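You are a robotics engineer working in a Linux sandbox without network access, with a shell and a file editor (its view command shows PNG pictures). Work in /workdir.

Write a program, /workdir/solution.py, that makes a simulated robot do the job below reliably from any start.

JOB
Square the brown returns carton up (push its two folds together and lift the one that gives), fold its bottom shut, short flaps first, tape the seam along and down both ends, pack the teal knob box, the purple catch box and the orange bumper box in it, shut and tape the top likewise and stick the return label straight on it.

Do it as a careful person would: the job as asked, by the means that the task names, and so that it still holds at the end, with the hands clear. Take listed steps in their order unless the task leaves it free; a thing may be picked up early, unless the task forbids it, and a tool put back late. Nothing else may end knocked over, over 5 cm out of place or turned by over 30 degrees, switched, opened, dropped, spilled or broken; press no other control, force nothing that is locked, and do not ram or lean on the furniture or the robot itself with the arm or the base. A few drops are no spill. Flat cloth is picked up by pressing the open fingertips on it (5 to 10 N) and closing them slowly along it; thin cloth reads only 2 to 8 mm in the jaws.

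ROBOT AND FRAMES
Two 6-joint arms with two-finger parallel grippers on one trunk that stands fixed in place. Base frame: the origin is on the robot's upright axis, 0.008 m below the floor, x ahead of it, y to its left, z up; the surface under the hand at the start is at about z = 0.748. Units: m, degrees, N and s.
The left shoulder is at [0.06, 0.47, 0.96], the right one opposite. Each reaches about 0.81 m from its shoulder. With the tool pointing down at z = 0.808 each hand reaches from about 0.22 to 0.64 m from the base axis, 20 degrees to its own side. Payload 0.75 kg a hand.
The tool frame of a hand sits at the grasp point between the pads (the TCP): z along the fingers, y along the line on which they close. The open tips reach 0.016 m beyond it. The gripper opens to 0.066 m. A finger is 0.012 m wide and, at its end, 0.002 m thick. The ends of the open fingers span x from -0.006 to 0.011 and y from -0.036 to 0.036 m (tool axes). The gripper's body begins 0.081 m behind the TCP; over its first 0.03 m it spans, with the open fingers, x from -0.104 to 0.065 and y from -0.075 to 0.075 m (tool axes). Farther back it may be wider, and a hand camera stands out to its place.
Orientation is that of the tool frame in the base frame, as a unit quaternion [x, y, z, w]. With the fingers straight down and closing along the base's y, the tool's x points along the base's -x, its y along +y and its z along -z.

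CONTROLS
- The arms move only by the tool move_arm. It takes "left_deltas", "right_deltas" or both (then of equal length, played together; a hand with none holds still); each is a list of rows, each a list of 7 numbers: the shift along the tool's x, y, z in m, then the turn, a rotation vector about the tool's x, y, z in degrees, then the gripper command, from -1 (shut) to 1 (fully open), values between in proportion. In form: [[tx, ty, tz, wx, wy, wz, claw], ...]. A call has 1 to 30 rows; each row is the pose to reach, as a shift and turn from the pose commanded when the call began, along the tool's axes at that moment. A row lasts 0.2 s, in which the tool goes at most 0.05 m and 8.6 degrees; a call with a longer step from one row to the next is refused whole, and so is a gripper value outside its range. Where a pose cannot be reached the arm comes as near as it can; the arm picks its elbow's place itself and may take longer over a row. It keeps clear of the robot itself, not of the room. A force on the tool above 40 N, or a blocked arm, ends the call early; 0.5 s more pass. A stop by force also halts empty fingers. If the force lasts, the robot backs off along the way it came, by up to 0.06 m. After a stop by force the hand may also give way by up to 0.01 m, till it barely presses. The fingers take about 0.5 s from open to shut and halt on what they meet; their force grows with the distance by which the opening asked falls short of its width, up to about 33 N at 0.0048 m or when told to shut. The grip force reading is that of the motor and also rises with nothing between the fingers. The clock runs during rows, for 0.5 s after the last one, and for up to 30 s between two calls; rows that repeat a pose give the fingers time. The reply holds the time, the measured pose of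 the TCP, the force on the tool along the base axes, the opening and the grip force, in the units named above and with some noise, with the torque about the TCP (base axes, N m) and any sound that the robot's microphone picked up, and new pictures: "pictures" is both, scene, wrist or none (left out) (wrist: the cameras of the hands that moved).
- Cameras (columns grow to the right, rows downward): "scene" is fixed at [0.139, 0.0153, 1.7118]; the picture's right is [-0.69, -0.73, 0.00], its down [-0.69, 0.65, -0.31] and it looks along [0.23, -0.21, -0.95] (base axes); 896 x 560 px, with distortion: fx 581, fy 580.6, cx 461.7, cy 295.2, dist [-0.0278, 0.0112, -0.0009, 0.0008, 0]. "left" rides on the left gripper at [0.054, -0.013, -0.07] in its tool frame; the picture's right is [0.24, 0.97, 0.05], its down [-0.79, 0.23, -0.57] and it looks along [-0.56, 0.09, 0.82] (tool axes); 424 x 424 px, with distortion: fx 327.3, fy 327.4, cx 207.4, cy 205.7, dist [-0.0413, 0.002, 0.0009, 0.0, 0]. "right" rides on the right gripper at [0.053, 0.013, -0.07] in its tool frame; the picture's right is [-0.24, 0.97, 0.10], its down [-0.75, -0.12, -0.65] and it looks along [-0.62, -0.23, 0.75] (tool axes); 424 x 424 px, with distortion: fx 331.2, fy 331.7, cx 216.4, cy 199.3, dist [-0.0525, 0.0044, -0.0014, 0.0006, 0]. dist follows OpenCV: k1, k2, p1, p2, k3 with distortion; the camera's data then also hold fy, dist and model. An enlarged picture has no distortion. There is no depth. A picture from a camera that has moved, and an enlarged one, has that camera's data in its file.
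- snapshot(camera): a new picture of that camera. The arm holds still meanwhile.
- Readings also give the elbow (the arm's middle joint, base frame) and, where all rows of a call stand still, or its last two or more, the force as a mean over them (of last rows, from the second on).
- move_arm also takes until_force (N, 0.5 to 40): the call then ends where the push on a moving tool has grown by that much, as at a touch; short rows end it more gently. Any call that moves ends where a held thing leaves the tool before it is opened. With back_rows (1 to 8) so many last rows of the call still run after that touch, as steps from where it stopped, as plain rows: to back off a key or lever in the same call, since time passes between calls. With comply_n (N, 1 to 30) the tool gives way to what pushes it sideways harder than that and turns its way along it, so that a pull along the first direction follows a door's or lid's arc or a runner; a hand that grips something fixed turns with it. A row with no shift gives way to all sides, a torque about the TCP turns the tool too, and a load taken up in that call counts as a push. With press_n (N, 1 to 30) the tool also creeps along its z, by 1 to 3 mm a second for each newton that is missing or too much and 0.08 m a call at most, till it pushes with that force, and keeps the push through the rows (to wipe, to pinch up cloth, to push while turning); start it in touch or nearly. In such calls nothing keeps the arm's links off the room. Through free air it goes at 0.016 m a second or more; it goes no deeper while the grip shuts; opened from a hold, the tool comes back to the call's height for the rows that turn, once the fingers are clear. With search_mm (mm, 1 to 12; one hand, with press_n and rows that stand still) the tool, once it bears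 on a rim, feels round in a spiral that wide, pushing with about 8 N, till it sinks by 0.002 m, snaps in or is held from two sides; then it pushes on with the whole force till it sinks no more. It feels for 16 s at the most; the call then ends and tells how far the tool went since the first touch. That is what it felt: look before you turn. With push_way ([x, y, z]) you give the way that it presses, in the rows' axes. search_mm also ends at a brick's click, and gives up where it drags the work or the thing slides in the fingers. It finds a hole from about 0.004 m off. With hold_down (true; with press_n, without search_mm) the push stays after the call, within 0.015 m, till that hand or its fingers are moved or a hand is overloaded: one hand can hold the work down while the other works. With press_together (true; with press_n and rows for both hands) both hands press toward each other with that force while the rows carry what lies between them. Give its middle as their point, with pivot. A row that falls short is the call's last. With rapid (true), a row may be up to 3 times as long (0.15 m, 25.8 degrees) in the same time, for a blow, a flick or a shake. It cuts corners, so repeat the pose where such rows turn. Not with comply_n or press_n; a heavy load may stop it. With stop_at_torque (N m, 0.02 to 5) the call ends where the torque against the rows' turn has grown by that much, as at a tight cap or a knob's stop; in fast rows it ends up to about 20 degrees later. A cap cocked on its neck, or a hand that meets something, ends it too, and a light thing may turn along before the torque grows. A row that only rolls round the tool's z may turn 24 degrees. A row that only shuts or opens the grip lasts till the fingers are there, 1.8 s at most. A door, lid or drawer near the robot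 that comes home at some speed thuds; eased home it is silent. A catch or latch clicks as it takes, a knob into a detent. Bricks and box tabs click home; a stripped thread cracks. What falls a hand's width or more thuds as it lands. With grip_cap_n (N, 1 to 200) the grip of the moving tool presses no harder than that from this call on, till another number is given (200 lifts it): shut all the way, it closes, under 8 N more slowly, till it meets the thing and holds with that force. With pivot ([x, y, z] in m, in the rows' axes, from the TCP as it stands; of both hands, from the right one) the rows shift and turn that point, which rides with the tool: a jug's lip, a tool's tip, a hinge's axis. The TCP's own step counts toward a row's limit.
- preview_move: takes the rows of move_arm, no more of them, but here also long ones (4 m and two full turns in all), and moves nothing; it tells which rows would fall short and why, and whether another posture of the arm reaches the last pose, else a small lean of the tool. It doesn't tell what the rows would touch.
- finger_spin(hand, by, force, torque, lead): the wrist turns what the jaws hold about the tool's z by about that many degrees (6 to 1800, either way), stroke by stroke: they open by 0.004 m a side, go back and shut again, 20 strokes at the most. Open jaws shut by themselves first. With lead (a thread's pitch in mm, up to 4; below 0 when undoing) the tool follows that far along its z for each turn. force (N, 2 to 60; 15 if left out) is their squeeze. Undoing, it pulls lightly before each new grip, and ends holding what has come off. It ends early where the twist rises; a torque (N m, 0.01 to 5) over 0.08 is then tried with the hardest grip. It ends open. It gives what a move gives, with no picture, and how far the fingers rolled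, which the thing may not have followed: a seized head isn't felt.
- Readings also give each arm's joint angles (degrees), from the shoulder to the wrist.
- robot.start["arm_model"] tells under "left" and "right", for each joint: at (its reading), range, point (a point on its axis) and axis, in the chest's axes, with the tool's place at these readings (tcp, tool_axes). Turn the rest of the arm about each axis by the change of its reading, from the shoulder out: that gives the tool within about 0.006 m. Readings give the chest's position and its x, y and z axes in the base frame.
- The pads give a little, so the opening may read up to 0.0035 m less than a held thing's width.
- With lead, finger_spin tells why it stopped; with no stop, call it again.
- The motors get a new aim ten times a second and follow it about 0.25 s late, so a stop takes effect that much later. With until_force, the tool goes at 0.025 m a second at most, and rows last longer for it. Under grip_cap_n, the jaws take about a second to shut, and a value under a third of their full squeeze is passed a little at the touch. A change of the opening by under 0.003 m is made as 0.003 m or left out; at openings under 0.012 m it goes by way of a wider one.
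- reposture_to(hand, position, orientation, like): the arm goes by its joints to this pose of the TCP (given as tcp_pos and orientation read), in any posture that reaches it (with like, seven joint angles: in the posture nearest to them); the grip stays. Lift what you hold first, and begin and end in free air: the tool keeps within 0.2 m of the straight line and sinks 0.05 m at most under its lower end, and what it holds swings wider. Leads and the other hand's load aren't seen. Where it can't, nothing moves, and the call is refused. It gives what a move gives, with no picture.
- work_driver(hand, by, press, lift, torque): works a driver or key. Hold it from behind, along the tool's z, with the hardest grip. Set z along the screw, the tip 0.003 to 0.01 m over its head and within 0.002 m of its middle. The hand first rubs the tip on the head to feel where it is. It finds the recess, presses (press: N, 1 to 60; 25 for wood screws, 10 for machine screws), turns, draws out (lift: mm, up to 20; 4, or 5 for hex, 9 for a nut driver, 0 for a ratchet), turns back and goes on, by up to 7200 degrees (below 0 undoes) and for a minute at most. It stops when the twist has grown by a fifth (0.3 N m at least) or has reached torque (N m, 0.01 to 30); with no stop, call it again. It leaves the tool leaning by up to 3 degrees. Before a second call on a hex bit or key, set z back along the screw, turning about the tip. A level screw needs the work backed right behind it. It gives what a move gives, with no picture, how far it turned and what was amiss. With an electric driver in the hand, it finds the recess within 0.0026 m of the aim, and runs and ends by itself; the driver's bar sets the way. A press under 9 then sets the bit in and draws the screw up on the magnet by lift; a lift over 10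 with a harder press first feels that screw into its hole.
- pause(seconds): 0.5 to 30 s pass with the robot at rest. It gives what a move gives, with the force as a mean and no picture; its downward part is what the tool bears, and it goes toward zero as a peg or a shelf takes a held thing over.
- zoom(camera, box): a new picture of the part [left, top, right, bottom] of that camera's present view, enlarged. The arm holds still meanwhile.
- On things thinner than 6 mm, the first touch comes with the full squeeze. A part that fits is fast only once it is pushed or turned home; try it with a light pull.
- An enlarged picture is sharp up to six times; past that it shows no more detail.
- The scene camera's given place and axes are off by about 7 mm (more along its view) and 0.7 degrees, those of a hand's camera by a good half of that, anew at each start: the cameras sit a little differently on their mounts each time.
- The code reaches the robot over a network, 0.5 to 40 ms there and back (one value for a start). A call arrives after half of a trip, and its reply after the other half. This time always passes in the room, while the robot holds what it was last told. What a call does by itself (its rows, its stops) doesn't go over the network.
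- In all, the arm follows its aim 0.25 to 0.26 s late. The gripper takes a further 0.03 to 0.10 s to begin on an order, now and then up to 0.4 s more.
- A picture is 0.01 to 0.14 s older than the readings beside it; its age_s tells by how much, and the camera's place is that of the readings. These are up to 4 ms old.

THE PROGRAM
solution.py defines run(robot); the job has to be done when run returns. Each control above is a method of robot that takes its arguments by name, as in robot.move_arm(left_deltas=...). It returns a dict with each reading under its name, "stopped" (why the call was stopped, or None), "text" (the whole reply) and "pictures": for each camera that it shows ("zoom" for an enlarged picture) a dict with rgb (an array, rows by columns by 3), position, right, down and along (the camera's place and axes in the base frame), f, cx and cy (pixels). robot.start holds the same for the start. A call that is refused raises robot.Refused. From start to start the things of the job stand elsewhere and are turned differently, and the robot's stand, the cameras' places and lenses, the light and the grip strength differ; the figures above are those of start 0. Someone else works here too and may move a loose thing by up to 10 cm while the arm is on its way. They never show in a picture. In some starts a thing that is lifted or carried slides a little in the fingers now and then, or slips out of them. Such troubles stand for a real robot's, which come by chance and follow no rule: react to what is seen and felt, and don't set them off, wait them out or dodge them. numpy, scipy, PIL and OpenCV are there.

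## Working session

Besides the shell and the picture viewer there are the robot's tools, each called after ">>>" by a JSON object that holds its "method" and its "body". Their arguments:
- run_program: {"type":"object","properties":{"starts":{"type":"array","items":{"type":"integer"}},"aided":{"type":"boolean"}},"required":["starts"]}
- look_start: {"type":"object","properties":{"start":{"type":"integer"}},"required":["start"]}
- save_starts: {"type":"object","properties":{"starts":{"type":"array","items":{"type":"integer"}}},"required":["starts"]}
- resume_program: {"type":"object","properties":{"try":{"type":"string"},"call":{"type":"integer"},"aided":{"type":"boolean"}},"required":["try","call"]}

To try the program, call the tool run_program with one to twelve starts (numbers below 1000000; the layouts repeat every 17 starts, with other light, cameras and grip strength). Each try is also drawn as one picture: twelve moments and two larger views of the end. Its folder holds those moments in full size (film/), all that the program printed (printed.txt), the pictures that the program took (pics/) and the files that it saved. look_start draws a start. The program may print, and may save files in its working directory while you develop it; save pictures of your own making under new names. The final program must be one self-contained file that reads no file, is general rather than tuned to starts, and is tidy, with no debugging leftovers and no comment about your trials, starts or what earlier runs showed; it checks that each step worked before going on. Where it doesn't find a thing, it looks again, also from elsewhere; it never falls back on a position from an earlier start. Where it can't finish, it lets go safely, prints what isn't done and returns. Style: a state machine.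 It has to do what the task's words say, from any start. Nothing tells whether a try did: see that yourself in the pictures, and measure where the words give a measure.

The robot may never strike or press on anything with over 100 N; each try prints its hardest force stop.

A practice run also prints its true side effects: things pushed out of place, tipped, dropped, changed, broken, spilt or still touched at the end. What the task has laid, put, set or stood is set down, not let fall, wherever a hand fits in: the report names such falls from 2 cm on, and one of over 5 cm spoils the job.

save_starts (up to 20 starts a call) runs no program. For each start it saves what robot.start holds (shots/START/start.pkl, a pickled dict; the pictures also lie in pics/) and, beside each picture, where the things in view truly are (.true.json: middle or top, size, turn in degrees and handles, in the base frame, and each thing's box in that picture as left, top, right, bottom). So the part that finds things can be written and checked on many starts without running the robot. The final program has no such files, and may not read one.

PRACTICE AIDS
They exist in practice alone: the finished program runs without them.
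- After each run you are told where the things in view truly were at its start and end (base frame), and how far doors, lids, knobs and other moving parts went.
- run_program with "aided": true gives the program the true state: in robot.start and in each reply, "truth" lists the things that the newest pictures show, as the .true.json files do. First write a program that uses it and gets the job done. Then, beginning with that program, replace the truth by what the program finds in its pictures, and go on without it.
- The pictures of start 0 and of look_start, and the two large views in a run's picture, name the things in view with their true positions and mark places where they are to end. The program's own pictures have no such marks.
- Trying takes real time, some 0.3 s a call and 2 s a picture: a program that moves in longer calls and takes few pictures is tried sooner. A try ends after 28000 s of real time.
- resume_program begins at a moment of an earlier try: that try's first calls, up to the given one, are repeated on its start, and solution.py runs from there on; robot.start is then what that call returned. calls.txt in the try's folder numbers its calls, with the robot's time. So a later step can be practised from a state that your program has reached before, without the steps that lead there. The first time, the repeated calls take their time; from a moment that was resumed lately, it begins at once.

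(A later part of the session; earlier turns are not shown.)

```bash
cd /workdir; cat src/p1_geometry.py src/p2_motion.py
```

```text
"""Erects, tapes, packs and labels the returns carton with two arms.

Lengths are in metres, angles in degrees and forces in newtons, all in the base frame.
A hand's pose is (place of its fingertips, rotation matrix); a waypoint adds the claw command.
"""
import contextlib
import enum
import functools
import itertools
import math
import re
from collections import Counter, namedtuple

import cv2
import numpy as np
from scipy.optimize import least_squares
from scipy.sparse import coo_matrix
from scipy.sparse.csgraph import connected_components, dijkstra
from scipy.spatial.transform import Rotation


class Setback(Exception):
    """A step did not have the effect that it should have."""


# ---------------------------------------------------------------- geometry

X, Y, Z = np.eye(3)
Slab = namedtuple("Slab", "centre axes half")


def vec(*values):
    return np.array(values, float)


def limited(vector, length):
    return vector * length / max(np.linalg.norm(vector), length)


def unit(v):
    return v / np.linalg.norm(v, axis=-1, keepdims=True)


def sin(angle):
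    return np.sin(np.radians(angle))


def cos(angle):
    return np.cos(np.radians(angle))


def wrap(angle, period=360):
    return (angle + period / 2) % period - period / 2


def heading(azimuth):
    return vec(cos(azimuth), sin(azimuth), 0)


def azimuth_of(v):
    return math.degrees(math.atan2(v[1], v[0]))


def turn(axis, angle):
    """Rotation about the x (0), y (1) or z (2) axis; an array of angles gives a stack."""
    i, j = (axis + 1) % 3, (axis + 2) % 3
    matrix = np.zeros(np.shape(angle) + (3, 3))
    matrix[..., axis, axis] = 1
    matrix[..., i, i] = matrix[..., j, j] = cos(angle)
    matrix[..., j, i] = sin(angle)
    matrix[..., i, j] = -matrix[..., j, i]
    return matrix


def to_vector(matrix):
    return Rotation.from_matrix(matrix).as_rotvec(degrees=True)


def to_matrix(vector):
    return Rotation.from_rotvec(vector, degrees=True).as_matrix()


def angle_between(first, second):
    return math.degrees(math.acos(np.clip((np.sum(first * second) - 1) / 2, -1, 1)))


def aim(azimuth, pitch, roll=0):
    """Fingers toward an azimuth, `pitch` below level; without roll they close horizontally."""
    return turn(2, azimuth) @ turn(1, 90 + pitch) @ turn(2, roll)


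def frame(along, closing):
    """Fingers along one direction, closing as nearly as possible along another."""
    z = unit(along)
    y = unit(closing - z * (closing @ z))
    return np.column_stack([np.cross(y, z), y, z])


def grown(slab, by):
    return slab._replace(half=slab.half + by)


def distance_to(slab, points):
    """Signed distance from points to a slab."""
    beyond = np.abs((points - slab.centre) @ slab.axes) - slab.half
    return np.linalg.norm(np.maximum(beyond, 0), axis=-1) + np.minimum(beyond.max(-1), 0)


# ---------------------------------------------------------------- arm model

LEFT, RIGHT = HANDS = ("left", "right")
SHOULDER = {LEFT: vec(0.06, 0.47, 0.96), RIGHT: vec(0.06, -0.47, 0.96)}
MIRROR = {LEFT: vec(-1, 1, 1, -1, 1, -1), RIGHT: np.ones(6)}
UPPER_ARM = vec(0.05955, 0, 0.3)
FOREARM = 0.3
HAND_LENGTH = 0.2157
TIPS_PAST_TCP = 0.016
PAD_MIDDLE = vec(0.003, 0, 0)
CAMERA_PLACE = vec(0.054, 0, -0.086)
JOINT_LOW = vec(-170, -100, 42, -174, -102, -174)
JOINT_HIGH = vec(170, 68, 172, 174, 123, 174)
JOINT_STIFFNESS = vec(70, 265, 227, 78, 37, 10.4)  # N m per radian
SHOULDER_PLATE = Slab(vec(-0.12, 0, 0.73), np.eye(3), vec(0.3, 0.62, 0.105))

# Balls (x, y, z, radius) that cover the hand, in its axes and from its fingertips.
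FINGER_BALLS = np.array([(0.002, 0.002, -0.007, 0.007), (0, 0.007, -0.024, 0.012),
                         (0, 0.012, -0.046, 0.018), (0, 0.012, -0.072, 0.026)])
BODY_BALLS = np.array([(0, y, -0.106, 0.026) for y in (-0.053, -0.02, 0.02, 0.053)]
                      + [(0, 0, z, 0.038) for z in (-0.145, -0.18, -0.216)]
                      + [(0.05, 0, -0.098, 0.022), (-0.05, 0, -0.145, 0.028),
                         (-0.098, 0, -0.138, 0.035)])
NO_BALLS = np.zeros((0, 4))


def chain(hand, q):
    """Elbow, wrist, forearm axes and hand axes for joint angles (or a stack of them)."""
    base = turn(2, q[..., 0])
    elbow = SHOULDER[hand] + base @ turn(1, q[..., 1]) @ UPPER_ARM
    forearm = base @ turn(1, q[..., 1] + q[..., 2] - 90)
    axes = forearm @ turn(0, q[..., 3]) @ turn(1, q[..., 4]) @ turn(0, q[..., 5]) @ turn(1, 90)
    return elbow, elbow + FOREARM * forearm[..., 0], forearm, axes


def forward(hand, q):
    _, wrist, _, axes = chain(hand, q)
    return wrist + HAND_LENGTH * axes[..., 2], axes


def inverse(hand, place, axes):
    """Joint angles for a pose; out of reach, those of the stretched arm."""
    wrist = place - HAND_LENGTH * axes[:, 2] - SHOULDER[hand]
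    upper, span = np.linalg.norm(UPPER_ARM), np.linalg.norm(wrist)
    kink = math.degrees(math.atan2(UPPER_ARM[0], UPPER_ARM[2]))

    def corner(a, b, opposite):
        return math.degrees(math.acos(np.clip((a * a + b * b - opposite ** 2) / (2 * a * b), -1, 1)))

    waist = azimuth_of(wrist)
    shoulder = math.degrees(math.acos(wrist[2] / span)) - corner(upper, span, FOREARM) - kink
    elbow = 180 - corner(upper, FOREARM, span) + kink
    rest = (turn(2, waist) @ turn(1, shoulder + elbow - 90)).T @ axes @ turn(1, -90)
    wrist_angles = np.degrees([math.atan2(rest[1, 0], -rest[2, 0]),
                               math.acos(np.clip(rest[0, 0], -1, 1)),
                               math.atan2(rest[0, 1], rest[0, 2])])
    return vec(waist, shoulder, elbow, *wrist_angles)


def other_wrist(q):
    """The joint angles that give the same pose with the wrist bent the other way."""
    return wrap(q * (1, 1, 1, 1, -1, 1) + (0, 0, 0, 180, 0, 180))


def nearest(q, like):
    ways = like + wrap(np.array([q, other_wrist(q)]) - like)
    return ways[abs(ways - like).sum(1).argmin()]


def deflection(hand, q, point, force):
    """How far the soft joints must be aimed beyond q to exert a force at a point."""
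    elbow, wrist, forearm, axes = chain(hand, q)
    directions = np.array([Z, forearm[:, 1], forearm[:, 1], forearm[:, 0],
                           forearm @ turn(0, q[3]) @ Y, axes[:, 2]])
    origins = np.array([SHOULDER[hand], SHOULDER[hand], elbow, wrist, wrist, wrist])
    return np.degrees(np.cross(directions, point - origins) @ force / JOINT_STIFFNESS)


def friction_lead(q, sense):
    """How far the joints must be aimed beyond q against their sag and friction."""
    forearm = turn(1, q[1] + q[2] - 90) @ turn(0, q[3])
    fingers = forearm @ turn(1, q[4]) @ X
    hand = 0.15 * np.cross(Z, fingers)
    elbow = 0.6 * forearm[0, 0] + 0.15 * fingers[0]
    load = vec(0, sin(q[1] + 11.2) + elbow, elbow, hand @ forearm[:, 0], hand @ forearm[:, 1], 0)
    friction = vec(0.13, 0.15, 0.25, 0.27, 0.3, 0.19) + vec(0, 0.61, 0.42, 0, 0, 0) * abs(load)
    return sense * friction - vec(0, 0.94, 0.66, 3.3, 2.3, 0) * load


def hand_balls(claw):
    finger = FINGER_BALLS + vec(0, 0.0165 * (claw + 1), 0, 0)
    return np.vstack([finger, finger * vec(1, -1, 1, 1), BODY_BALLS])


def arm_balls(hand, q, claw, cargo=NO_BALLS):
    """Centres and radii of balls that cover an arm and what it holds."""
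    elbow, wrist, _, axes = chain(hand, q)
    elbow, wrist = elbow[..., None, :], wrist[..., None, :]
    local = np.vstack([hand_balls(claw), cargo])
    share = np.linspace(0, 0.85, 6)[:, None]
    centres = [wrist + (local[:, :3] + HAND_LENGTH * Z) @ np.swapaxes(axes, -1, -2),
               elbow + share * (wrist - elbow), elbow + share * (SHOULDER[hand] - elbow)]
    return np.concatenate(centres, -2), np.r_[local[:, 3], [0.042] * 6, [0.06] * 6]


# ---------------------------------------------------------------- motion

ROW_TIME = 0.2
JOINT_STEP = vec(5, 4.5, 6, 10, 8, 10)  # degrees per row through free air
SAFE_GAP = 0.03
MOST_LAG = 0.045  # a hand that trails its command by much more counts as blocked
NOUGHT = np.zeros(3)
OPEN, SHUT = 1.0, -1.0

# Where a hand's fingertips are to be, how it is turned, its claw, the force that it exerts and,
# where that matters, the sign of its wrist's bend.
Waypoint = namedtuple("Waypoint", "place axes claw force bend", defaults=[NOUGHT, 0])

# What a hand holds: its name, width and weight and, in the hand's axes, its covering balls, its centre
# of mass, the point with which it presses and a direction that must not come to point downward.
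Cargo = namedtuple("Cargo", "name width weight balls centre nose upside", defaults=[NOUGHT] * 3)
EMPTY = Cargo(None, 0, 0, NO_BALLS)


def require(condition, trouble):
    if not condition:
        raise Setback(trouble)


def moved(waypoint, by):
    """The waypoint shifted and relieved of its force."""
    return Waypoint(waypoint.place + by, waypoint.axes, waypoint.claw)


def line(start, end, count):
    """Evenly spaced waypoints after `start` and up to `end`."""
    shares = np.arange(1, count + 1)[:, None] / count
    turns = start.axes @ to_matrix(shares * to_vector(start.axes.T @ end.axes))
    return [Waypoint(start.place + share * (end.place - start.place), axes, end.claw,
                     start.force + share * (end.force - start.force)) for share, axes in zip(shares, turns)]


def rows_needed(start, end, speed):
    return math.ceil(max(np.linalg.norm(end.place - start.place) / (speed * ROW_TIME),
                         np.linalg.norm(end.force - start.force) / 2, angle_between(start.axes, end.axes) / 6, 1))


def rows_apart(q, other_q):
    return np.linalg.norm((q - other_q) / JOINT_STEP, axis=-1)


def joint_line(start, end):
    return np.linspace(start, end, int(2 * rows_apart(start, end)) + 2)


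def claw_for(opening):
    return min(opening / 0.033 - 1, OPEN)


class Arm:
    """One arm: its calibration, what it was last told and what it holds."""

    def __init__(self, hand):
        self.hand = hand
        self.offset = np.zeros(6)  # true joint angles less the read ones
        self.mount = np.zeros(6)  # shift and turn of its camera from the stated place
        self.sense = np.zeros(6)  # the way each joint last moved
        self.claw, self.force = OPEN, NOUGHT
        self.cargo = EMPTY
        self.q = None  # true joint angles that it is meant to have
        self.sent = None  # TCP pose that the robot holds as its command

    @property
    def pose(self):
        return forward(self.hand, self.q)

    @property
    def waypoint(self):
        return Waypoint(*self.pose, self.claw, self.force)

    def nose(self, q):
        place, axes = forward(self.hand, q)
        return place + axes @ self.cargo.nose

    def margin(self, q):
        """Degrees left to the nearest joint limit."""
        read = q - self.offset
        return np.minimum(read - JOINT_LOW, JOINT_HIGH - read).min(-1)

    def follow(self, q, path):
        """The joint angles at each of some closely spaced waypoints, going on from q."""
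        return [q := nearest(inverse(self.hand, waypoint.place, waypoint.axes), q) for waypoint in path]

    def postures(self, path):
        """The joint angles at each waypoint, with the wrist bent the way that suits the whole path."""
        q = [inverse(self.hand, path[0].place, path[0].axes)]
        for start, end in zip(path, path[1:]):
            q += self.follow(q[-1], [end])
            if abs(q[-1][3] - q[-2][3]) > 30 or q[-1][4] * q[-2][4] < 0:
                q[-1] = self.follow(q[-2], line(start, end, rows_needed(start, end, 0.07)))[-1]
        q = np.array(q)
        other = other_wrist(q[0]) + (q - q[0]) * (1, 1, 1, 1, -1, 1)
        if path[0].bend:
            return q if path[0].bend > 0 else other
        return max(q, other, key=lambda way: min(self.margin(way).min(), 30) - abs(way[0] - self.q).sum() / 60)

    def ready_for(self, path):
        """Whether the arm is at the start of a path, with its wrist bent the right way."""
        place, axes = self.pose
        return (np.linalg.norm(path[0].place - place) < 0.02 and angle_between(path[0].axes, axes) < 12
                and abs(self.postures(path)[0] - self.q).max() < 90)

    def balls(self, q=None, claw=None):
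        return arm_balls(self.hand, self.q if q is None else q,
                         self.claw if claw is None else claw, self.cargo.balls)

    def strained(self):
        """The joint angles to aim at, so that the soft joints bear the cargo and exert the force."""
        place, axes = self.pose
        return (self.q + deflection(self.hand, self.q, place + axes @ self.cargo.centre, self.cargo.weight * Z)
                + deflection(self.hand, self.q, self.nose(self.q), self.force))

    def rows(self, steps):
        """Rows for move_arm that bring the arm truly to each (q, claw, force) in turn."""
        origin, origin_axes = self.sent
        rows = []
        for step in steps:
            before = self.strained()
            self.q, self.claw, self.force = step
            self.sense = np.clip(self.sense + (self.strained() - before) / 0.3, -1, 1)
            place, axes = forward(self.hand, self.strained() + friction_lead(self.q, self.sense) - self.offset)
            last, last_axes = self.sent
            place, axes = self.sent = (last + limited(place - TIPS_PAST_TCP * axes[:, 2] - last, 0.049),
                                       last_axes @ to_matrix(limited(to_vector(last_axes.T @ axes), 8.5)))
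            rows.append([float(v) for v in (*(place - origin) @ origin_axes, *to_vector(origin_axes.T @ axes), self.claw)])
        return rows


class Mover:
    """Moves both arms, along straight lines or on planned paths round the known obstacles."""

    def __init__(self, robot):
        self.robot = robot
        self.reading = robot.start
        self.arms = {hand: Arm(hand) for hand in HANDS}
        self.obstacles = {"shoulder plate": [SHOULDER_PLATE]}
        self.sounds = []

    def read_pose(self, hand):
        axes = Rotation.from_quat(self.reading[hand + "_orientation"]).as_matrix()
        return vec(*self.reading[hand + "_tcp_pos"]), axes

    def read_joints(self, hand):
        place, axes = self.read_pose(hand)
        return nearest(inverse(hand, place + TIPS_PAST_TCP * axes[:, 2], axes),
                       MIRROR[hand] * np.delete(self.reading[hand + "_joint angles"], 2))

    def true_joints(self, hand):
        return self.read_joints(hand) + self.arms[hand].offset

    def true_pose(self, hand):
        return forward(hand, self.true_joints(hand))

    def error(self, hand):
        """How far the fingertips, or the nose of what they hold, are from where they are meant to be."""
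        arm = self.arms[hand]
        return arm.nose(self.true_joints(hand)) - arm.nose(arm.q)

    def closing_in(self):
        """How much nearer to each other the hands are than their waypoints."""
        return (self.error(LEFT) - self.error(RIGHT)) @ unit(self.arms[RIGHT].pose[0] - self.arms[LEFT].pose[0])

    def opening(self, hand):
        return self.reading[hand + "_gripper_width"]

    def empty(self, hands):
        return [hand for hand in hands if self.arms[hand].cargo is EMPTY]

    def holding(self, hand):
        width = self.arms[hand].cargo.width
        return width - min(0.006, 0.7 * width) <= self.opening(hand) < max(width + 0.006, 0.02)

    def check_hold(self, hand):
        require(self.holding(hand), f"the {self.arms[hand].cargo.name} is not in the fingers")

    def adopt(self, hand):
        """Takes the measured pose as the commanded one, as the robot does after a stop."""
        arm = self.arms[hand]
        arm.sent, arm.q = self.read_pose(hand), self.true_joints(hand)
        arm.sense, arm.force = np.zeros(6), NOUGHT

    def anchor(self, hand):
        """Commands the present pose outright, so that later rows have a known origin."""
        for _ in range(4):
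            self.adopt(hand)
            try:
                self.reading = self.robot.reposture_to(
                    hand=hand, position=list(self.reading[hand + "_tcp_pos"]),
                    orientation=list(self.reading[hand + "_orientation"]), like=list(self.reading[hand + "_joint angles"]))
                return
            except self.robot.Refused:  # the hand is too near the robot's body
                away = (0.008 * (X + Z) @ self.read_pose(hand)[1]).tolist()
                self.reading = self.robot.move_arm(**{hand + "_deltas": [[*away, 0, 0, 0, self.arms[hand].claw]] * 2})

    def play(self, steps, hold=1, tries=3, **options):
        """Plays a list of (q, claw, force) for each hand named, one row apiece."""
        length = max(map(len, steps.values())) + hold
        steps = {hand: s + s[-1:] * (length - len(s)) for hand, s in steps.items()}
        for first in range(0, length, 30):
            rows = {hand + "_deltas": self.arms[hand].rows(s[first:first + 30]) for hand, s in steps.items()}
            self.reading = self.robot.move_arm(**rows, **options)
            self.sounds += str(self.reading.get("heard") or "").replace(",", " ").split()
            if self.reading["stopped"]:
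                for hand in steps:
                    self.adopt(hand)
                raise Setback(f"the move was stopped: {self.reading['stopped']}")
            if short := re.search(r"out of reach.*?row (\d+)", self.reading["text"]):
                return self.play_on({hand: s[min(first + int(short[1]), length - 1):] for hand, s in steps.items()}, tries - 1)
        for hand in steps:
            self.arms[hand].q = nearest(self.arms[hand].q, self.true_joints(hand))

    def play_on(self, steps, tries):
        """Takes up the steps that were left when a row fell short."""
        for hand in steps:
            self.anchor(hand)
        if tries and all(rows_apart(self.arms[hand].q, s[0][0]) < 8 for hand, s in steps.items()):
            self.play({hand: [(q, *s[0][1:]) for q in joint_line(self.arms[hand].q, s[0][0])] + s
                       for hand, s in steps.items()}, 0, tries)
        else:
            require(all(np.linalg.norm(forward(hand, s[-1][0])[0] - self.arms[hand].pose[0]) < 0.012
                        for hand, s in steps.items()), "a move fell short")

    def go(self, speed=0.12, hold=1, **paths):
        """Takes each hand named along straight lines through its waypoints, in step."""
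        lines = {hand: [self.arms[hand].waypoint] for hand in paths}
        for ends in zip(*paths.values()):
            count = max(rows_needed(lines[hand][-1], end, speed) for hand, end in zip(paths, ends))
            for hand, end in zip(paths, ends):
                lines[hand] += line(lines[hand][-1], end, count)
        joints = {hand: np.array(self.arms[hand].follow(self.arms[hand].q, lines[hand])) for hand in paths}
        splits = np.ceil(np.max([abs(np.diff(q, axis=0)).max(1) for q in joints.values()], axis=0) / 10 + 1e-6)
        steps = {}
        for hand, q in joints.items():
            margins = self.arms[hand].margin(q)
            if margins.min() < min(margins[0] - 0.5, 0):
                LOG("reach", hand, q[margins.argmin()], margins.argmin(), len(q))
                raise Setback(f"a move is beyond the {hand} arm's reach")
            steps[hand] = [(part, waypoint.claw, waypoint.force)
                           for start, end, waypoint, split in zip(q, q[1:], lines[hand][1:], splits)
                           for part in np.linspace(start, end, int(split) + 1)[1:]]
        self.play(steps, hold)

    def shift(self, speed=0.12, hold=1, **shifts):
        self.go(speed, hold, **{hand: [moved(self.arms[hand].waypoint, by)] for hand, by in shifts.items()})

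    def bear(self, hand, force, miss_of):
        """Presses on a surface, feeling for it by `miss_of`, the shift that is still wanting; returns the whole shift."""
        start, off = self.arms[hand].waypoint, NOUGHT
        for _ in range(4):
            self.go(0.04, 1, **{hand: [moved(start, off)._replace(force=force)]})
            miss = miss_of()
            LOG("  bear", miss)
            off = off + miss
            if np.linalg.norm(miss) < 0.003:
                break
        return off

    def let_down(self, hands):
        """Lowers hands until what they hold rests on something."""
        for _ in range(30):
            starts = {hand: self.arms[hand].waypoint for hand in hands}
            self.go(0.06, **{hand: [start._replace(place=start.place - 0.01 * Z)] for hand, start in starts.items()})
            if np.mean([self.error(hand)[2] for hand in hands]) > 0.007:
                break
        for hand in hands:
            self.arms[hand].cargo = EMPTY

    def change_wrist(self, hand, path):
        """Goes to the start of a path through the straight wrist, the cargo's nose taking the shortest way."""
        arm = self.arms[hand]
        route = joint_line(arm.q, arm.postures(path)[0])
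        for q, target in zip(route, np.linspace(arm.nose(route[0]), arm.nose(route[-1]), len(route))):
            q[:3] = least_squares(lambda upper: arm.nose(np.r_[upper, q[3:]]) - target, q[:3]).x
        self.play({hand: [(q, arm.claw, NOUGHT) for q in route]})

    def grip(self, hand, claw, hold=3, **options):
        self.play({hand: [(self.arms[hand].q, claw, self.arms[hand].force)]}, hold, **options)

    def wait(self, seconds):
        self.reading = self.robot.pause(seconds=seconds)

    def clearance(self, hand, q, claw=None, ignore=(), other_q=None):
        """Least gap to the obstacles, and to the other arm unless "arm" is to be ignored."""
        centres, radii = self.arms[hand].balls(q, claw)
        gaps = [(distance_to(slab, centres) - radii).min(-1)
                for name, slabs in self.obstacles.items() if name not in ignore for slab in slabs]
        column = Slab(SHOULDER[hand] - 0.06 * Z, np.eye(3), vec(0.06, 0.06, 0.1))
        gaps.append((distance_to(column, centres) - radii)[..., :-12].min(-1))
        if "arm" not in ignore:
            others, other_radii = self.arms[LEFT if hand == RIGHT else RIGHT].balls(other_q)
            apart = np.linalg.norm(centres[..., None, :] - others[..., None, :, :], axis=-1)
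            gaps.append((apart - radii[:, None] - other_radii).min((-1, -2)))
        return np.min(gaps, axis=0)

    def ease(self, hand, path, ignore=()):
        """How easily a hand passes through waypoints: 1 with ample room, below 0 not at all."""
        q = self.arms[hand].postures(path)
        gaps = self.clearance(hand, q, max(waypoint.claw for waypoint in path), ("arm", *ignore))
        return min((self.arms[hand].margin(q).min() - 1) / 8, (q[:, 2].min() - 48) / 12,
                   0.45 + abs(q[:, 4]).min() / 50, gaps.min() / 0.015, 1)

    def plan(self, hand, goal, claw, other_q):
        """Joint angles, row by row, of a free route: random trees grown from both ends, then pulled taut."""
        arm = self.arms[hand]
        ends = np.array([arm.q, goal])
        end_gaps = self.clearance(hand, ends, claw, other_q=other_q) - 0.004
        random = np.random.default_rng(0)

        def reached(start, end):
            way = joint_line(start, end)
            wanted = np.minimum((end_gaps + 0.004 * rows_apart(way[:, None], ends)).min(1), SAFE_GAP)
            free = self.clearance(hand, way, claw, other_q=other_q) > wanted
            free &= (forward(hand, way)[1] @ arm.cargo.upside)[:, 2] > -0.2
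            return end if free.all() else way[max(free.argmin() - 2, 0)]

        def extend(tree, target):
            route = min(tree, key=lambda route: rows_apart(route[-1], target))
            tree.append(route + [reached(route[-1], target)])
            return tree[-1][-1]

        trees, target = ([[arm.q]], [[goal]]), goal
        for attempt in range(1, 500):
            meeting = extend(trees[1 - attempt % 2], target)
            if extend(trees[attempt % 2], meeting) is meeting:
                break
            spread = min(1 + attempt / 8, 7)
            target = arm.q + np.clip(random.uniform(-0.3, 1.3), 0, 1) * (goal - arm.q)
            target += random.normal(size=6) * random.uniform(0, spread) * JOINT_STEP
            target[1] -= random.uniform(0, 8 * spread)
            target = target.clip(JOINT_LOW + 8, JOINT_HIGH - 8)
        else:
            raise Setback(f"there is no free path for the {hand} arm")
        corners = trees[0][-1] + trees[1][-1][-2::-1]
        route = np.vstack([joint_line(a, b) for a, b in zip(corners, corners[1:])])
        for _ in range(60 * (attempt > 1)):
            first, last = np.sort(random.integers(-4, len(route) + 4, 2)).clip(0, len(route) - 1)
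            if (reached(route[first], route[last]) == route[last]).all():
                route = np.vstack([route[:first], joint_line(route[first], route[last]), route[last + 1:]])
        return self.paced(hand, route)

    @staticmethod
    def paced(hand, q):
        """Spreads rows over a path in joint space, easing in and out."""
        places, axes = forward(hand, q)
        effort = np.max([np.linalg.norm(np.diff(places, axis=0), axis=1) / 0.036,
                         [angle_between(a, b) / 6.5 for a, b in zip(axes, axes[1:])],
                         abs(np.diff(q, axis=0) / JOINT_STEP).max(1)], axis=0)
        done = np.r_[0, np.cumsum(effort + 1e-9)]
        pace = np.r_[0.4, np.ones(math.ceil(done[-1]) - 1), 0.5, 0.2]
        marks = np.cumsum(pace) / pace.sum() * done[-1]
        return np.column_stack([np.interp(marks, done, joint) for joint in q.T])

    def travel(self, hold=1, **paths):
        """Takes each hand named to the start of its path on a free route; both at once where that is safe."""
        routes = {}
        for hand, path in paths.items():
            arm = self.arms[hand]
            goal = arm.postures(path)[0]
            if arm.margin(goal) < 0:
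                LOG("reach", hand, goal)
                raise Setback(f"a place is beyond the {hand} arm's reach")
            other_q = next(iter(routes.values()))[-1] if routes else None
            routes[hand] = self.plan(hand, goal, max(path[0].claw, arm.claw), other_q)
        steps = {hand: [(q, paths[hand][0].claw, NOUGHT) for q in route] for hand, route in routes.items()}
        if len(routes) == 2:
            rows = np.arange(max(map(len, routes.values())))
            left, right = (routes[hand].take(rows, axis=0, mode="clip") for hand in HANDS)
            gaps = self.clearance(LEFT, left, ignore=self.obstacles, other_q=right)
            if gaps.min() < min(SAFE_GAP, gaps[0], gaps[-1]):
                first = next(iter(paths))
                self.play({first: steps.pop(first)}, 0)
        if steps:
            self.play(steps, hold)
```

```bash
cd /workdir; cat src/p9b_label.py src/p9c_job.py; cat src/harness.py
```

```text
# ---------------------------------------------------------------- the label

LABEL_GRIP = vec(-0.046, 0.026, 0)  # from its middle: the corner that overhangs the feeder
LABEL_ASIDE = 0.025  # from the seam to its middle, once it is stuck on
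LABEL_IN_HAND = aim(-50, 0, 90).T
LABEL_DROOP = 38


def label_outline(params):
    """The label: x, y, yaw and z of the corner that is gripped, and how steeply its far end droops."""
    strips = LABEL_HALF[0] / 3 * turn(1, params[4] * (1 - np.linspace(1, 0, 6) ** 3))[..., 0]
    spine, side = np.cumsum([-LABEL_HALF[0] * X - LABEL_GRIP, *strips], axis=0), LABEL_HALF[1] * Y
    ends = [line_outline(end - side, end + side, 8) for end in spine[::6]]
    sides = [line_outline(start + by, end + by, 2) for start, end in zip(spine, spine[1:]) for by in (-side, side)]
    return assemble(ends + sides, *pose_of(params))


LABEL_POINTS = label_outline(vec(0, 0, 0, 0, LABEL_DROOP)).points[::3] @ LABEL_IN_HAND.T
HELD_LABEL = Cargo(LABEL, 0, 0, np.c_[LABEL_POINTS, np.zeros(len(LABEL_POINTS))], upside=LABEL_IN_HAND[:, 2])


def sighted_label(bench, up, droop):
    """The label's parameters in the latest views, if they show it about so high over its place on the carton."""
    carton = bench.things[CARTON]
    x, y, z = label_hold(carton, up).place
    fitter = Fitter(label_outline, bench.views)
    fit = fitter.locate([vec(x, y, carton.yaw, z, share * droop) for share in (0.7, 1, 1.3)],
                        vec(0.01, 0.01, 4, droop / 10000, droop / 4), 0.021, range(-24, 25, 3), 0.003, 2)
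    LOG("label", fit - (x, y, carton.yaw, z, 0), fitter.support(fit))
    return fit if fitter.support(fit) > 0.35 else None


def label_hold(carton, up):
    """The left hand with the label over its place."""
    return Waypoint(carton.top(*(LABEL_GRIP + (0, LABEL_ASIDE, up))), carton.axes @ LABEL_IN_HAND.T, SHUT)


def label_path(bench, swing, pitch):
    """The left fingers slide over the label's free corner, lift it off the feeder and bring it over the carton."""
    origin, axes = bench.things[LABEL].pose
    grip = Waypoint(origin + axes @ LABEL_GRIP + LABEL_HEIGHT * Z, axes @ aim(swing - 50, pitch, 90), -0.2)
    back, over = -0.03 * axes @ heading(swing - 50), label_hold(bench.things[CARTON], 0.085)
    return [moved(grip, 1.5 * back + 0.08 * Z), moved(grip, back), grip,
            moved(grip, 0.125 * Z - 0.03 * axes[:, 0])._replace(claw=SHUT), over._replace(axes=turn(2, swing) @ over.axes)]


def take_label(bench):
    mover = bench.mover
    path = bench.approach(LABEL, lambda: {LEFT: easiest(
        (label_path(bench, swing, pitch) for pitch in (25, 32) for swing in (0, -10, 10)),
        lambda path: mover.ease(LEFT, path, (LABEL, "unknown")))[0]})[LEFT]
    mover.go(0.05, 2, left=path[:3])
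    mover.grip(LEFT, SHUT, 3, grip_cap_n=200)
    mover.go(0.035, left=path[3:4])
    mover.arms[LEFT].cargo = HELD_LABEL
    TRACE(mover, bench, True, mover.arms[LEFT].pose[0])
    mover.go(0.08, left=path[4:])


def stick_label(bench):
    """The left hand lays the label on the carton, and lets go while the right fingertips hold its far end down."""
    mover = bench.mover
    mover.travel(left=[label_hold(bench.things[CARTON], 0.085)])
    for aside in (-30, 0, -55):
        bench.watch(bench.things[CARTON].top(), [RIGHT], aside)
        carton = bench.look(CARTON, [RIGHT])
        if (hanging := sighted_label(bench, 0.085, LABEL_DROOP)) is not None:
            break
        mover.travel(left=[label_hold(carton, 0.085)])
    else:
        mover.arms[LEFT].cargo = EMPTY
        raise Setback("the label is not in the fingers")
    held, turned = mover.arms[LEFT].waypoint, turn(2, carton.yaw - hanging[2])
    low = Waypoint(label_hold(carton, 0.022).place + turned @ (held.place - pose_of(hanging)[0]) * (1, 1, 0), turned @ held.axes, SHUT)
    press = Waypoint(carton.top(0.038, LABEL_ASIDE - 0.01, 0.004), aim(carton.yaw + 110, 50), -0.4, -5 * Z)
    mover.travel(right=[moved(press, 0.08 * Z - 0.08 * carton.across)])
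    mover.go(0.04, 2, left=[moved(low, 0.06 * Z), low])
    TRACE(mover, bench, True, carton.top())
    mover.go(0.05, 2, right=[moved(press, 0.03 * Z), moved(press, 0.005 * Z), press])
    TRACE(mover, bench, True, carton.top())
    mover.grip(LEFT, -0.5)
    mover.arms[LEFT].cargo = EMPTY
    mover.shift(0.04, left=-0.04 * low.axes[:, 2])
    mover.shift(left=0.08 * Z + 0.08 * carton.across)
    mover.shift(0.05, right=0.04 * Z)


def label_on_carton(bench):
    """Looks where the label lies on the carton."""
    for aside in (0, -20, 20):
        bench.watch(bench.things[CARTON].top(), aside=aside)
        bench.look(CARTON)
        if (params := sighted_label(bench, 0.002, 0)) is not None:
            return params
    raise Setback("the label is not on the carton")


def rub_label(bench):
    """Presses the label down from end to end; returns by how many degrees it is askew."""
    corner, axes = pose_of(label_on_carton(bench))
    path = []
    for along in np.linspace(5, -5, 6) / 6 * LABEL_HALF[0]:
        hand = axes @ aim(0, 90)
        press = Waypoint(corner + axes @ (along * X - LABEL_GRIP) - hand @ PAD_MIDDLE, hand, 0.4, -7 * Z)
        path += [moved(press, 0.012 * Z), moved(press, NOUGHT), press, press, press, moved(press, 0.012 * Z)]
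    path = [moved(path[0], 0.04 * Z), *path, moved(path[-1], 0.04 * Z)]
    bench.mover.travel(right=path)
    bench.mover.go(0.05, right=path)
    return wrap(label_on_carton(bench)[2] - bench.things[CARTON].yaw)


# ---------------------------------------------------------------- the job

MOST_SETBACKS = 4  # in one state before the job is given up
MOST_MOVES = 7  # of the carton for one task
SQUARING, BOTTOM, TURNING, TOP = "squaring up", "taping the bottom shut", "turning over", "taping the top shut"


class State(enum.Enum):
    SURVEY = enum.auto()
    MAKE_ROOM = enum.auto()
    OPEN_UP = enum.auto()
    SQUARE = enum.auto()
    SET_IN_PLACE = enum.auto()
    FOLD_SHORT = enum.auto()
    CREASE_SHORT = enum.auto()
    FOLD_LONG = enum.auto()
    TAKE_GUN = enum.auto()
    TAPE = enum.auto()
    RETURN_GUN = enum.auto()
    CHECK_TAPE = enum.auto()
    TURN_OVER = enum.auto()
    PACK = enum.auto()
    TAKE_LABEL = enum.auto()
    STICK_LABEL = enum.auto()
    RUB_LABEL = enum.auto()
    RECOVER = enum.auto()
    WITHDRAW = enum.auto()
    DONE = enum.auto()


class Job:
    """The state machine. Each state has a method of its name that returns the next state.

    A state that finds that its step has not worked raises Setback; it is then begun anew by way of RECOVER.
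    """

    def __init__(self, robot):
        self.mover = Mover(robot)
        self.bench = Bench(self.mover)
        self.to_do = [SQUARING, BOTTOM, TURNING, *BOXES, TOP, LABEL]
        self.flaps, self.strokes = SHORT_FLAPS + LONG_FLAPS, STROKES.copy()  # still to be folded and taped on this side
        self.spot = None  # where the carton is to stand for the next task
        self.gun_home = self.gun_left_at = None
        self.interrupted = State.SURVEY
        self.setbacks, self.moves = Counter(), Counter()

    @property
    def carton(self):
        return self.bench.things[CARTON]

    @property
    def step(self):
        return self.interrupted, len(self.to_do)

    def in_place(self):
        """Whether the carton stands where the next task can be done."""
        if self.carton.posture != self.spot.posture:
            return False
        return alike(self.carton.params, self.spot.params, 0.8) or self.to_do[0] != TURNING and min(
            standing_ease(self.bench, self.carton), work_ease(self.mover, self.carton)) > 0.35

    def open_flaps(self):
        """The flaps that are still to be bent further, in their order."""
        return ([side for side in SHORT_FLAPS if self.carton.flaps[side] < FOLDED]
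                + [side for side in LONG_FLAPS if self.carton.flaps[side] < HALF_FOLDED])

    def next_work(self):
        """The state that goes on with the carton once it stands in place."""
        if self.to_do[0] not in (BOTTOM, TOP):
            return State.TURN_OVER if self.to_do[0] == TURNING else State.PACK
        if not self.flaps:
            return State.TAKE_GUN
        if self.flaps[0] in LONG_FLAPS:
            return State.FOLD_LONG
        return State.FOLD_SHORT if self.carton.flaps[self.flaps[0]] < HALF_FOLDED else State.CREASE_SHORT

    def holds(self, name):
        return any(arm.cargo.name == name for arm in self.mover.arms.values())

    def set_back(self, state, trouble):
        """Counts a setback; after too many in one step, the job is wound up."""
        print(f"Setback in {state.name}: {trouble}")
        if state is not State.RECOVER:
            self.interrupted = state
        self.setbacks[self.step] += 1
        if self.setbacks[self.step] > MOST_SETBACKS:
            if self.interrupted is State.WITHDRAW:
                return State.DONE
            self.interrupted = State.WITHDRAW
        return State.RECOVER

    def survey(self):
        for hand in HANDS:
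            self.mover.anchor(hand)
        self.bench.survey()
        self.gun_home = self.gun_left_at = self.bench.things[GUN].params
        LOG("edge", self.bench.edge)
        return State.MAKE_ROOM

    def make_room(self):
        bench = self.bench
        goal = place_to_open(bench)
        LOG("drag", (goal - bench.things[FLAT].params)[:2])
        clear_boxes(bench, opening_room(self.mover, goal))
        if np.linalg.norm(goal - bench.things[FLAT].params) > 0.01:
            drag_flat(bench, goal)
        return State.OPEN_UP

    def open_up(self):
        pop_open(self.bench, (0, -0.0015, 0.001)[self.setbacks[self.step] % 3])
        return State.SQUARE

    def square(self):
        overfold(self.bench)
        require(abs(self.carton.corner - 90) < 10, "the carton is not square")
        self.to_do.remove(SQUARING)
        return State.SET_IN_PLACE

    def set_in_place(self):
        bench, carton, task = self.bench, self.carton, self.to_do[0]
        if self.spot is None:
            self.spot = turning_spot(bench, carton) if task == TURNING else work_spot(bench, BOTTOM_UP if task == BOTTOM else UPRIGHT)
        if self.in_place():
            return self.next_work()
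        self.moves[task] += 1
        require(self.moves[task] <= MOST_MOVES, "the carton does not come to stand where it should")
        if task in (BOTTOM, TEAL) and min(carton.flaps[LONG_FLAPS]) < UNFOLDED:
            stand = next_stand(bench, self.spot)
            clear_boxes(bench, [stand.footprint(), self.spot.footprint(HAND_ROOM)])
            carry_by_flap(bench, stand)
        else:
            stand = self.spot
            clear_boxes(bench, sliding_room(carton, stand) + turning_room(stand) * (task == TURNING), [name for name in BOXES if name in self.to_do])
            slide(bench, stand)
        return State.SET_IN_PLACE

    def fold_short(self):
        fold_flap(self.bench, self.flaps[0])
        return State.SET_IN_PLACE

    def crease_short(self):
        crease_flap(self.bench, self.flaps[0])
        self.flaps.pop(0)
        return State.SET_IN_PLACE

    def fold_long(self):
        fold_flap(self.bench, self.flaps[0])
        self.flaps.pop(0)
        return State.SET_IN_PLACE

    def take_gun(self):
        if not self.holds(GUN):
            grip_gun(self.bench)
            found = self.bench.things[GUN].params
            if self.gun_left_at is not None and not alike(found, self.gun_left_at):
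                self.gun_home = found  # someone else has given it a new place
            self.gun_left_at = None
            self.bench.lift(RIGHT, HELD_GUN, 0.06)
        return State.TAPE if self.strokes else State.RETURN_GUN

    def tape(self):
        if not self.holds(GUN):
            return State.TAKE_GUN
        if self.in_place():
            tape_seam(self.bench, self.strokes)
        return State.RETURN_GUN

    def return_gun(self):
        if self.holds(GUN):
            lay_gun(self.bench, self.gun_home)
        found = self.bench.look(GUN, [RIGHT]).params
        if not alike(found, self.gun_home, 1.8):
            return State.TAKE_GUN
        self.gun_left_at = found
        return State.CHECK_TAPE

    def check_tape(self):
        if self.strokes:
            return State.SET_IN_PLACE
        self.strokes = missing_strokes(self.bench)
        require(not self.strokes, "some tape is missing")
        self.flaps, self.strokes, self.spot = SHORT_FLAPS + LONG_FLAPS, STROKES.copy(), None
        return State.SET_IN_PLACE if self.to_do.pop(0) == BOTTOM else State.TAKE_LABEL

    def turn_over(self):
        if self.in_place():
            clear_boxes(self.bench, turning_room(self.carton))
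            turn_over(self.bench)
        if self.carton.posture == UPRIGHT:
            self.to_do.remove(TURNING)
            self.spot = None
        return State.SET_IN_PLACE

    def pack(self):
        pack_box(self.bench, self.bench.things[self.to_do[0]])
        self.to_do.pop(0)
        return State.PACK if self.to_do[0] in BOXES else State.FOLD_SHORT

    def take_label(self):
        take_label(self.bench)
        return State.STICK_LABEL

    def stick_label(self):
        if not self.holds(LABEL):
            return State.TAKE_LABEL
        stick_label(self.bench)
        return State.RUB_LABEL

    def rub_label(self):
        if abs(rub_label(self.bench)) < 5:
            self.to_do.remove(LABEL)
        return State.WITHDRAW

    def recover(self):
        self.bench.free_hands()
        for hand, arm in self.mover.arms.items():
            if arm.cargo.name in BOXES:
                put_box_back(self.bench, hand)
        if self.interrupted is not State.WITHDRAW:
            self.bench.find_carton()
        if self.interrupted in (State.OPEN_UP, State.SQUARE):
            return State.OPEN_UP if CARTON in self.bench.things else State.MAKE_ROOM
        if self.interrupted in (State.FOLD_SHORT, State.CREASE_SHORT, State.FOLD_LONG, State.PACK):
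            return State.SET_IN_PLACE
        return self.interrupted

    def withdraw(self):
        if self.holds(GUN):
            lay_gun(self.bench, self.gun_home)
        for hand, arm in self.mover.arms.items():
            if arm.cargo is not EMPTY:
                self.mover.let_down([hand])
                self.bench.free_hands()
        self.bench.park()
        return State.DONE




# ======== DEV HARNESS
import pickle, time, json, traceback, base64, zlib, io
np.set_printoptions(precision=3, suppress=True, linewidth=220)
_log = open('log.txt', 'w'); _T = {'t': 0, 'n': 0, 'truth': {}, 'views': 0, 'w0': time.time()}
def LOG(*a):
    _log.write(f"[{_T['n']} {_T['t']:.0f}] " + ' '.join(f'{x:.3g}' if isinstance(x, (float, np.floating)) else '(' + ' '.join(f'{v:.3f}' if abs(v) < 2 and v else f'{v:.0f}' for v in x.ravel()) + ')' if isinstance(x, np.ndarray) else str(x) for x in a) + (TELL(a) if a[0] in ('carton', 'find', 'T') else '') + '\n'); _log.flush()
def TELL(a):
    T = _T['truth']; o = []
    if a[0] == 'find':
        t = T.get({FLAT: 'c', GUN: 'red tape gun'}.get(a[1], a[1]))
        return f" | {t['centre']} {t['yaw']}" if t else ''
    for k, t in T.items():
        if 'now' in t and k[:2] == 'c ' and abs(t['now']) > 1.5 and 'back wall' not in k and 'right wall' not in k: o.append(''.join(w[0] for w in k.split()[1:3]).upper() + f"={t['now']:.0f}")
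        elif k == 'c': o.append(f"{t['centre']} y{t['yaw']} t{t['tilt']}")
    return ' | ' + ' '.join(sorted(o)) if o else ''
def TRACE(mover, bench, shot=False, at=None):
    e = [((mover.true_pose(h)[0] - mover.arms[h].pose[0]) * 1000).round() + 0.0 for h in HANDS]
    if shot: bench.eyes.scene((mover.true_pose(LEFT)[0] + mover.true_pose(RIGHT)[0]) / 2 if at is None else at, 0.25)
    g, c, o = _T['truth'].get('red tape gun'), _T['truth'].get('c'), []
    if shot and g and c and mover.arms[RIGHT].cargo.name == GUN:
        k = bench.things[CARTON]; yaw = k.yaw + wrap(c['yaw'] - k.yaw, 180); al, ac = heading(yaw), heading(yaw + 90)
        mid = c['centre'] + ac * 0.0768 * np.sign((k.centre - c['centre']) @ ac) + 0.0525 * Z
        u = unit(vec(*g['centre']) - g['handles'][0]); v = unit(np.cross(u, ac)); rol = g['centre'] + 0.1295 * u - 0.0755 * v - mid
        p, ax = mover.true_pose(RIGHT); nom = (p + ax @ HELD_GUN.nose - k.top()) @ k.axes; tr = vec(rol @ al, rol @ ac, rol[2])
        o = ['ROL', str((tr * 1000).round().astype(int).tolist()).replace(' ', ''), 'd', str(((tr - nom) * 1000).round().astype(int).tolist()).replace(' ', ''), f"lean{math.degrees(math.atan2(u @ al, -u[2])) - 10.4:.0f} t{g['tilt']} w{mover.opening(RIGHT) * 1000:.1f}"]
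    LOG('T' if shot else 't', *[str(x.astype(int).tolist()).replace(' ','') for x in e], *o)
class Spy:
    def __init__(s, r):
        s._r = r; s.Refused = r.Refused; s.start = r.start; s.note(r.start)
    def note(s, r):
        _T['t'] = r.get('time_s', _T['t'])
        if r.get('truth'): _T['truth'] = {**_T['truth'], **{t['name'].replace('brown returns carton', 'c').strip(): t for t in r['truth']}}
        if 'left_tcp_pos' in r:
            with open('readings.txt', 'a') as f: f.write(json.dumps([_T['n']] + [r.get(h + k) for h in HANDS for k in ('_tcp_pos', '_force', '_gripper_width')], default=list) + '\n')
        ex = {k: v for k, v in r.items() if not k.startswith(('left_', 'right_', 'chest')) and 'allow' not in k and 'taken' not in k and 'times;' not in k and k not in ('text', 'pictures', 'truth', 'time_s', 'arm_model', 'stops so far') and v is not None}
        if ex: LOG('  !!', ex)
        return r
    def __getattr__(s, name):
        def call(**k):
            _T['n'] += 1
            if name in ('move_arm', 'pause'): _T['truth'] = {}
            return s.note(getattr(s._r, name)(**k))
        return call
def DUMP(tag, views, **extra):
    out = []
    for v in views:
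        d = dict(v.__dict__); d['fields'] = {}; d['rgb'] = cv2.imencode('.png', v.rgb)[1]; out.append(d)
    if 'others' in extra: extra['others'] = [tuple(s) for s in extra['others']]
    pickle.dump((out, extra), open(f"look_{_T['n']:03d}_{tag}.pkl", 'wb'))
_view = Eyes.view
def _view2(s, *a):
    v = _view(s, *a); v.truth = _T['truth']; return v
Eyes.view = _view2
class _P(pickle.Pickler):
    def persistent_id(s, o):
        if isinstance(o, Spy): return ('robot',)
        if o is EMPTY: return ('g', 'EMPTY')
        if isinstance(o, type) and globals().get(o.__name__) is o: return ('g', o.__name__)
        if isinstance(o, Thing): return ('thing', o.name, o.params)
        if isinstance(o, np.ndarray) and o.dtype == np.uint8: return ('img', o.shape)
class _U(pickle.Unpickler):
    def persistent_load(s, k):
        if k[0] == 'robot': return s.robot
        if k[0] == 'g': return globals()[k[1]]
        if k[0] == 'img': return np.zeros(k[1], np.uint8)
        t = things_of_the_job()[k[1]]; t.params = k[2]; return t
def SAVE(tag, obj):
    with open(f"state_{_T['n']:03d}.pkl", 'wb') as f: _P(f).dump((_T['n'], tag, obj))
    LOG('==== STATE', tag)
def RESTORE(robot):
    u = _U(io.BytesIO(zlib.decompress(base64.b64decode(STATE)))); u.robot = robot; _T['n'], tag, obj = u.load(); return tag, obj
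_S = []
def SPOT(*a):
    if a: return _S.append(float(a[0]))
    o = _S.copy(); _S.clear(); return o
_play = Mover.play
def _play2(s, steps, *a, **k):
    _play(s, steps, *a, **k)
    if 'left_moment' in s.reading:
        with open('kp.txt', 'a') as f:
            for h in steps:
                p, ax = s.arms[h].sent; qr = s.read_joints(h)
                f.write(json.dumps([h, nearest(inverse(h, p + TIPS_PAST_TCP * ax[:, 2], ax), qr), qr, s.reading[h + '_force'], s.reading[h + '_moment'], _T['n']], default=list) + '\n')
Mover.play = _play2
```

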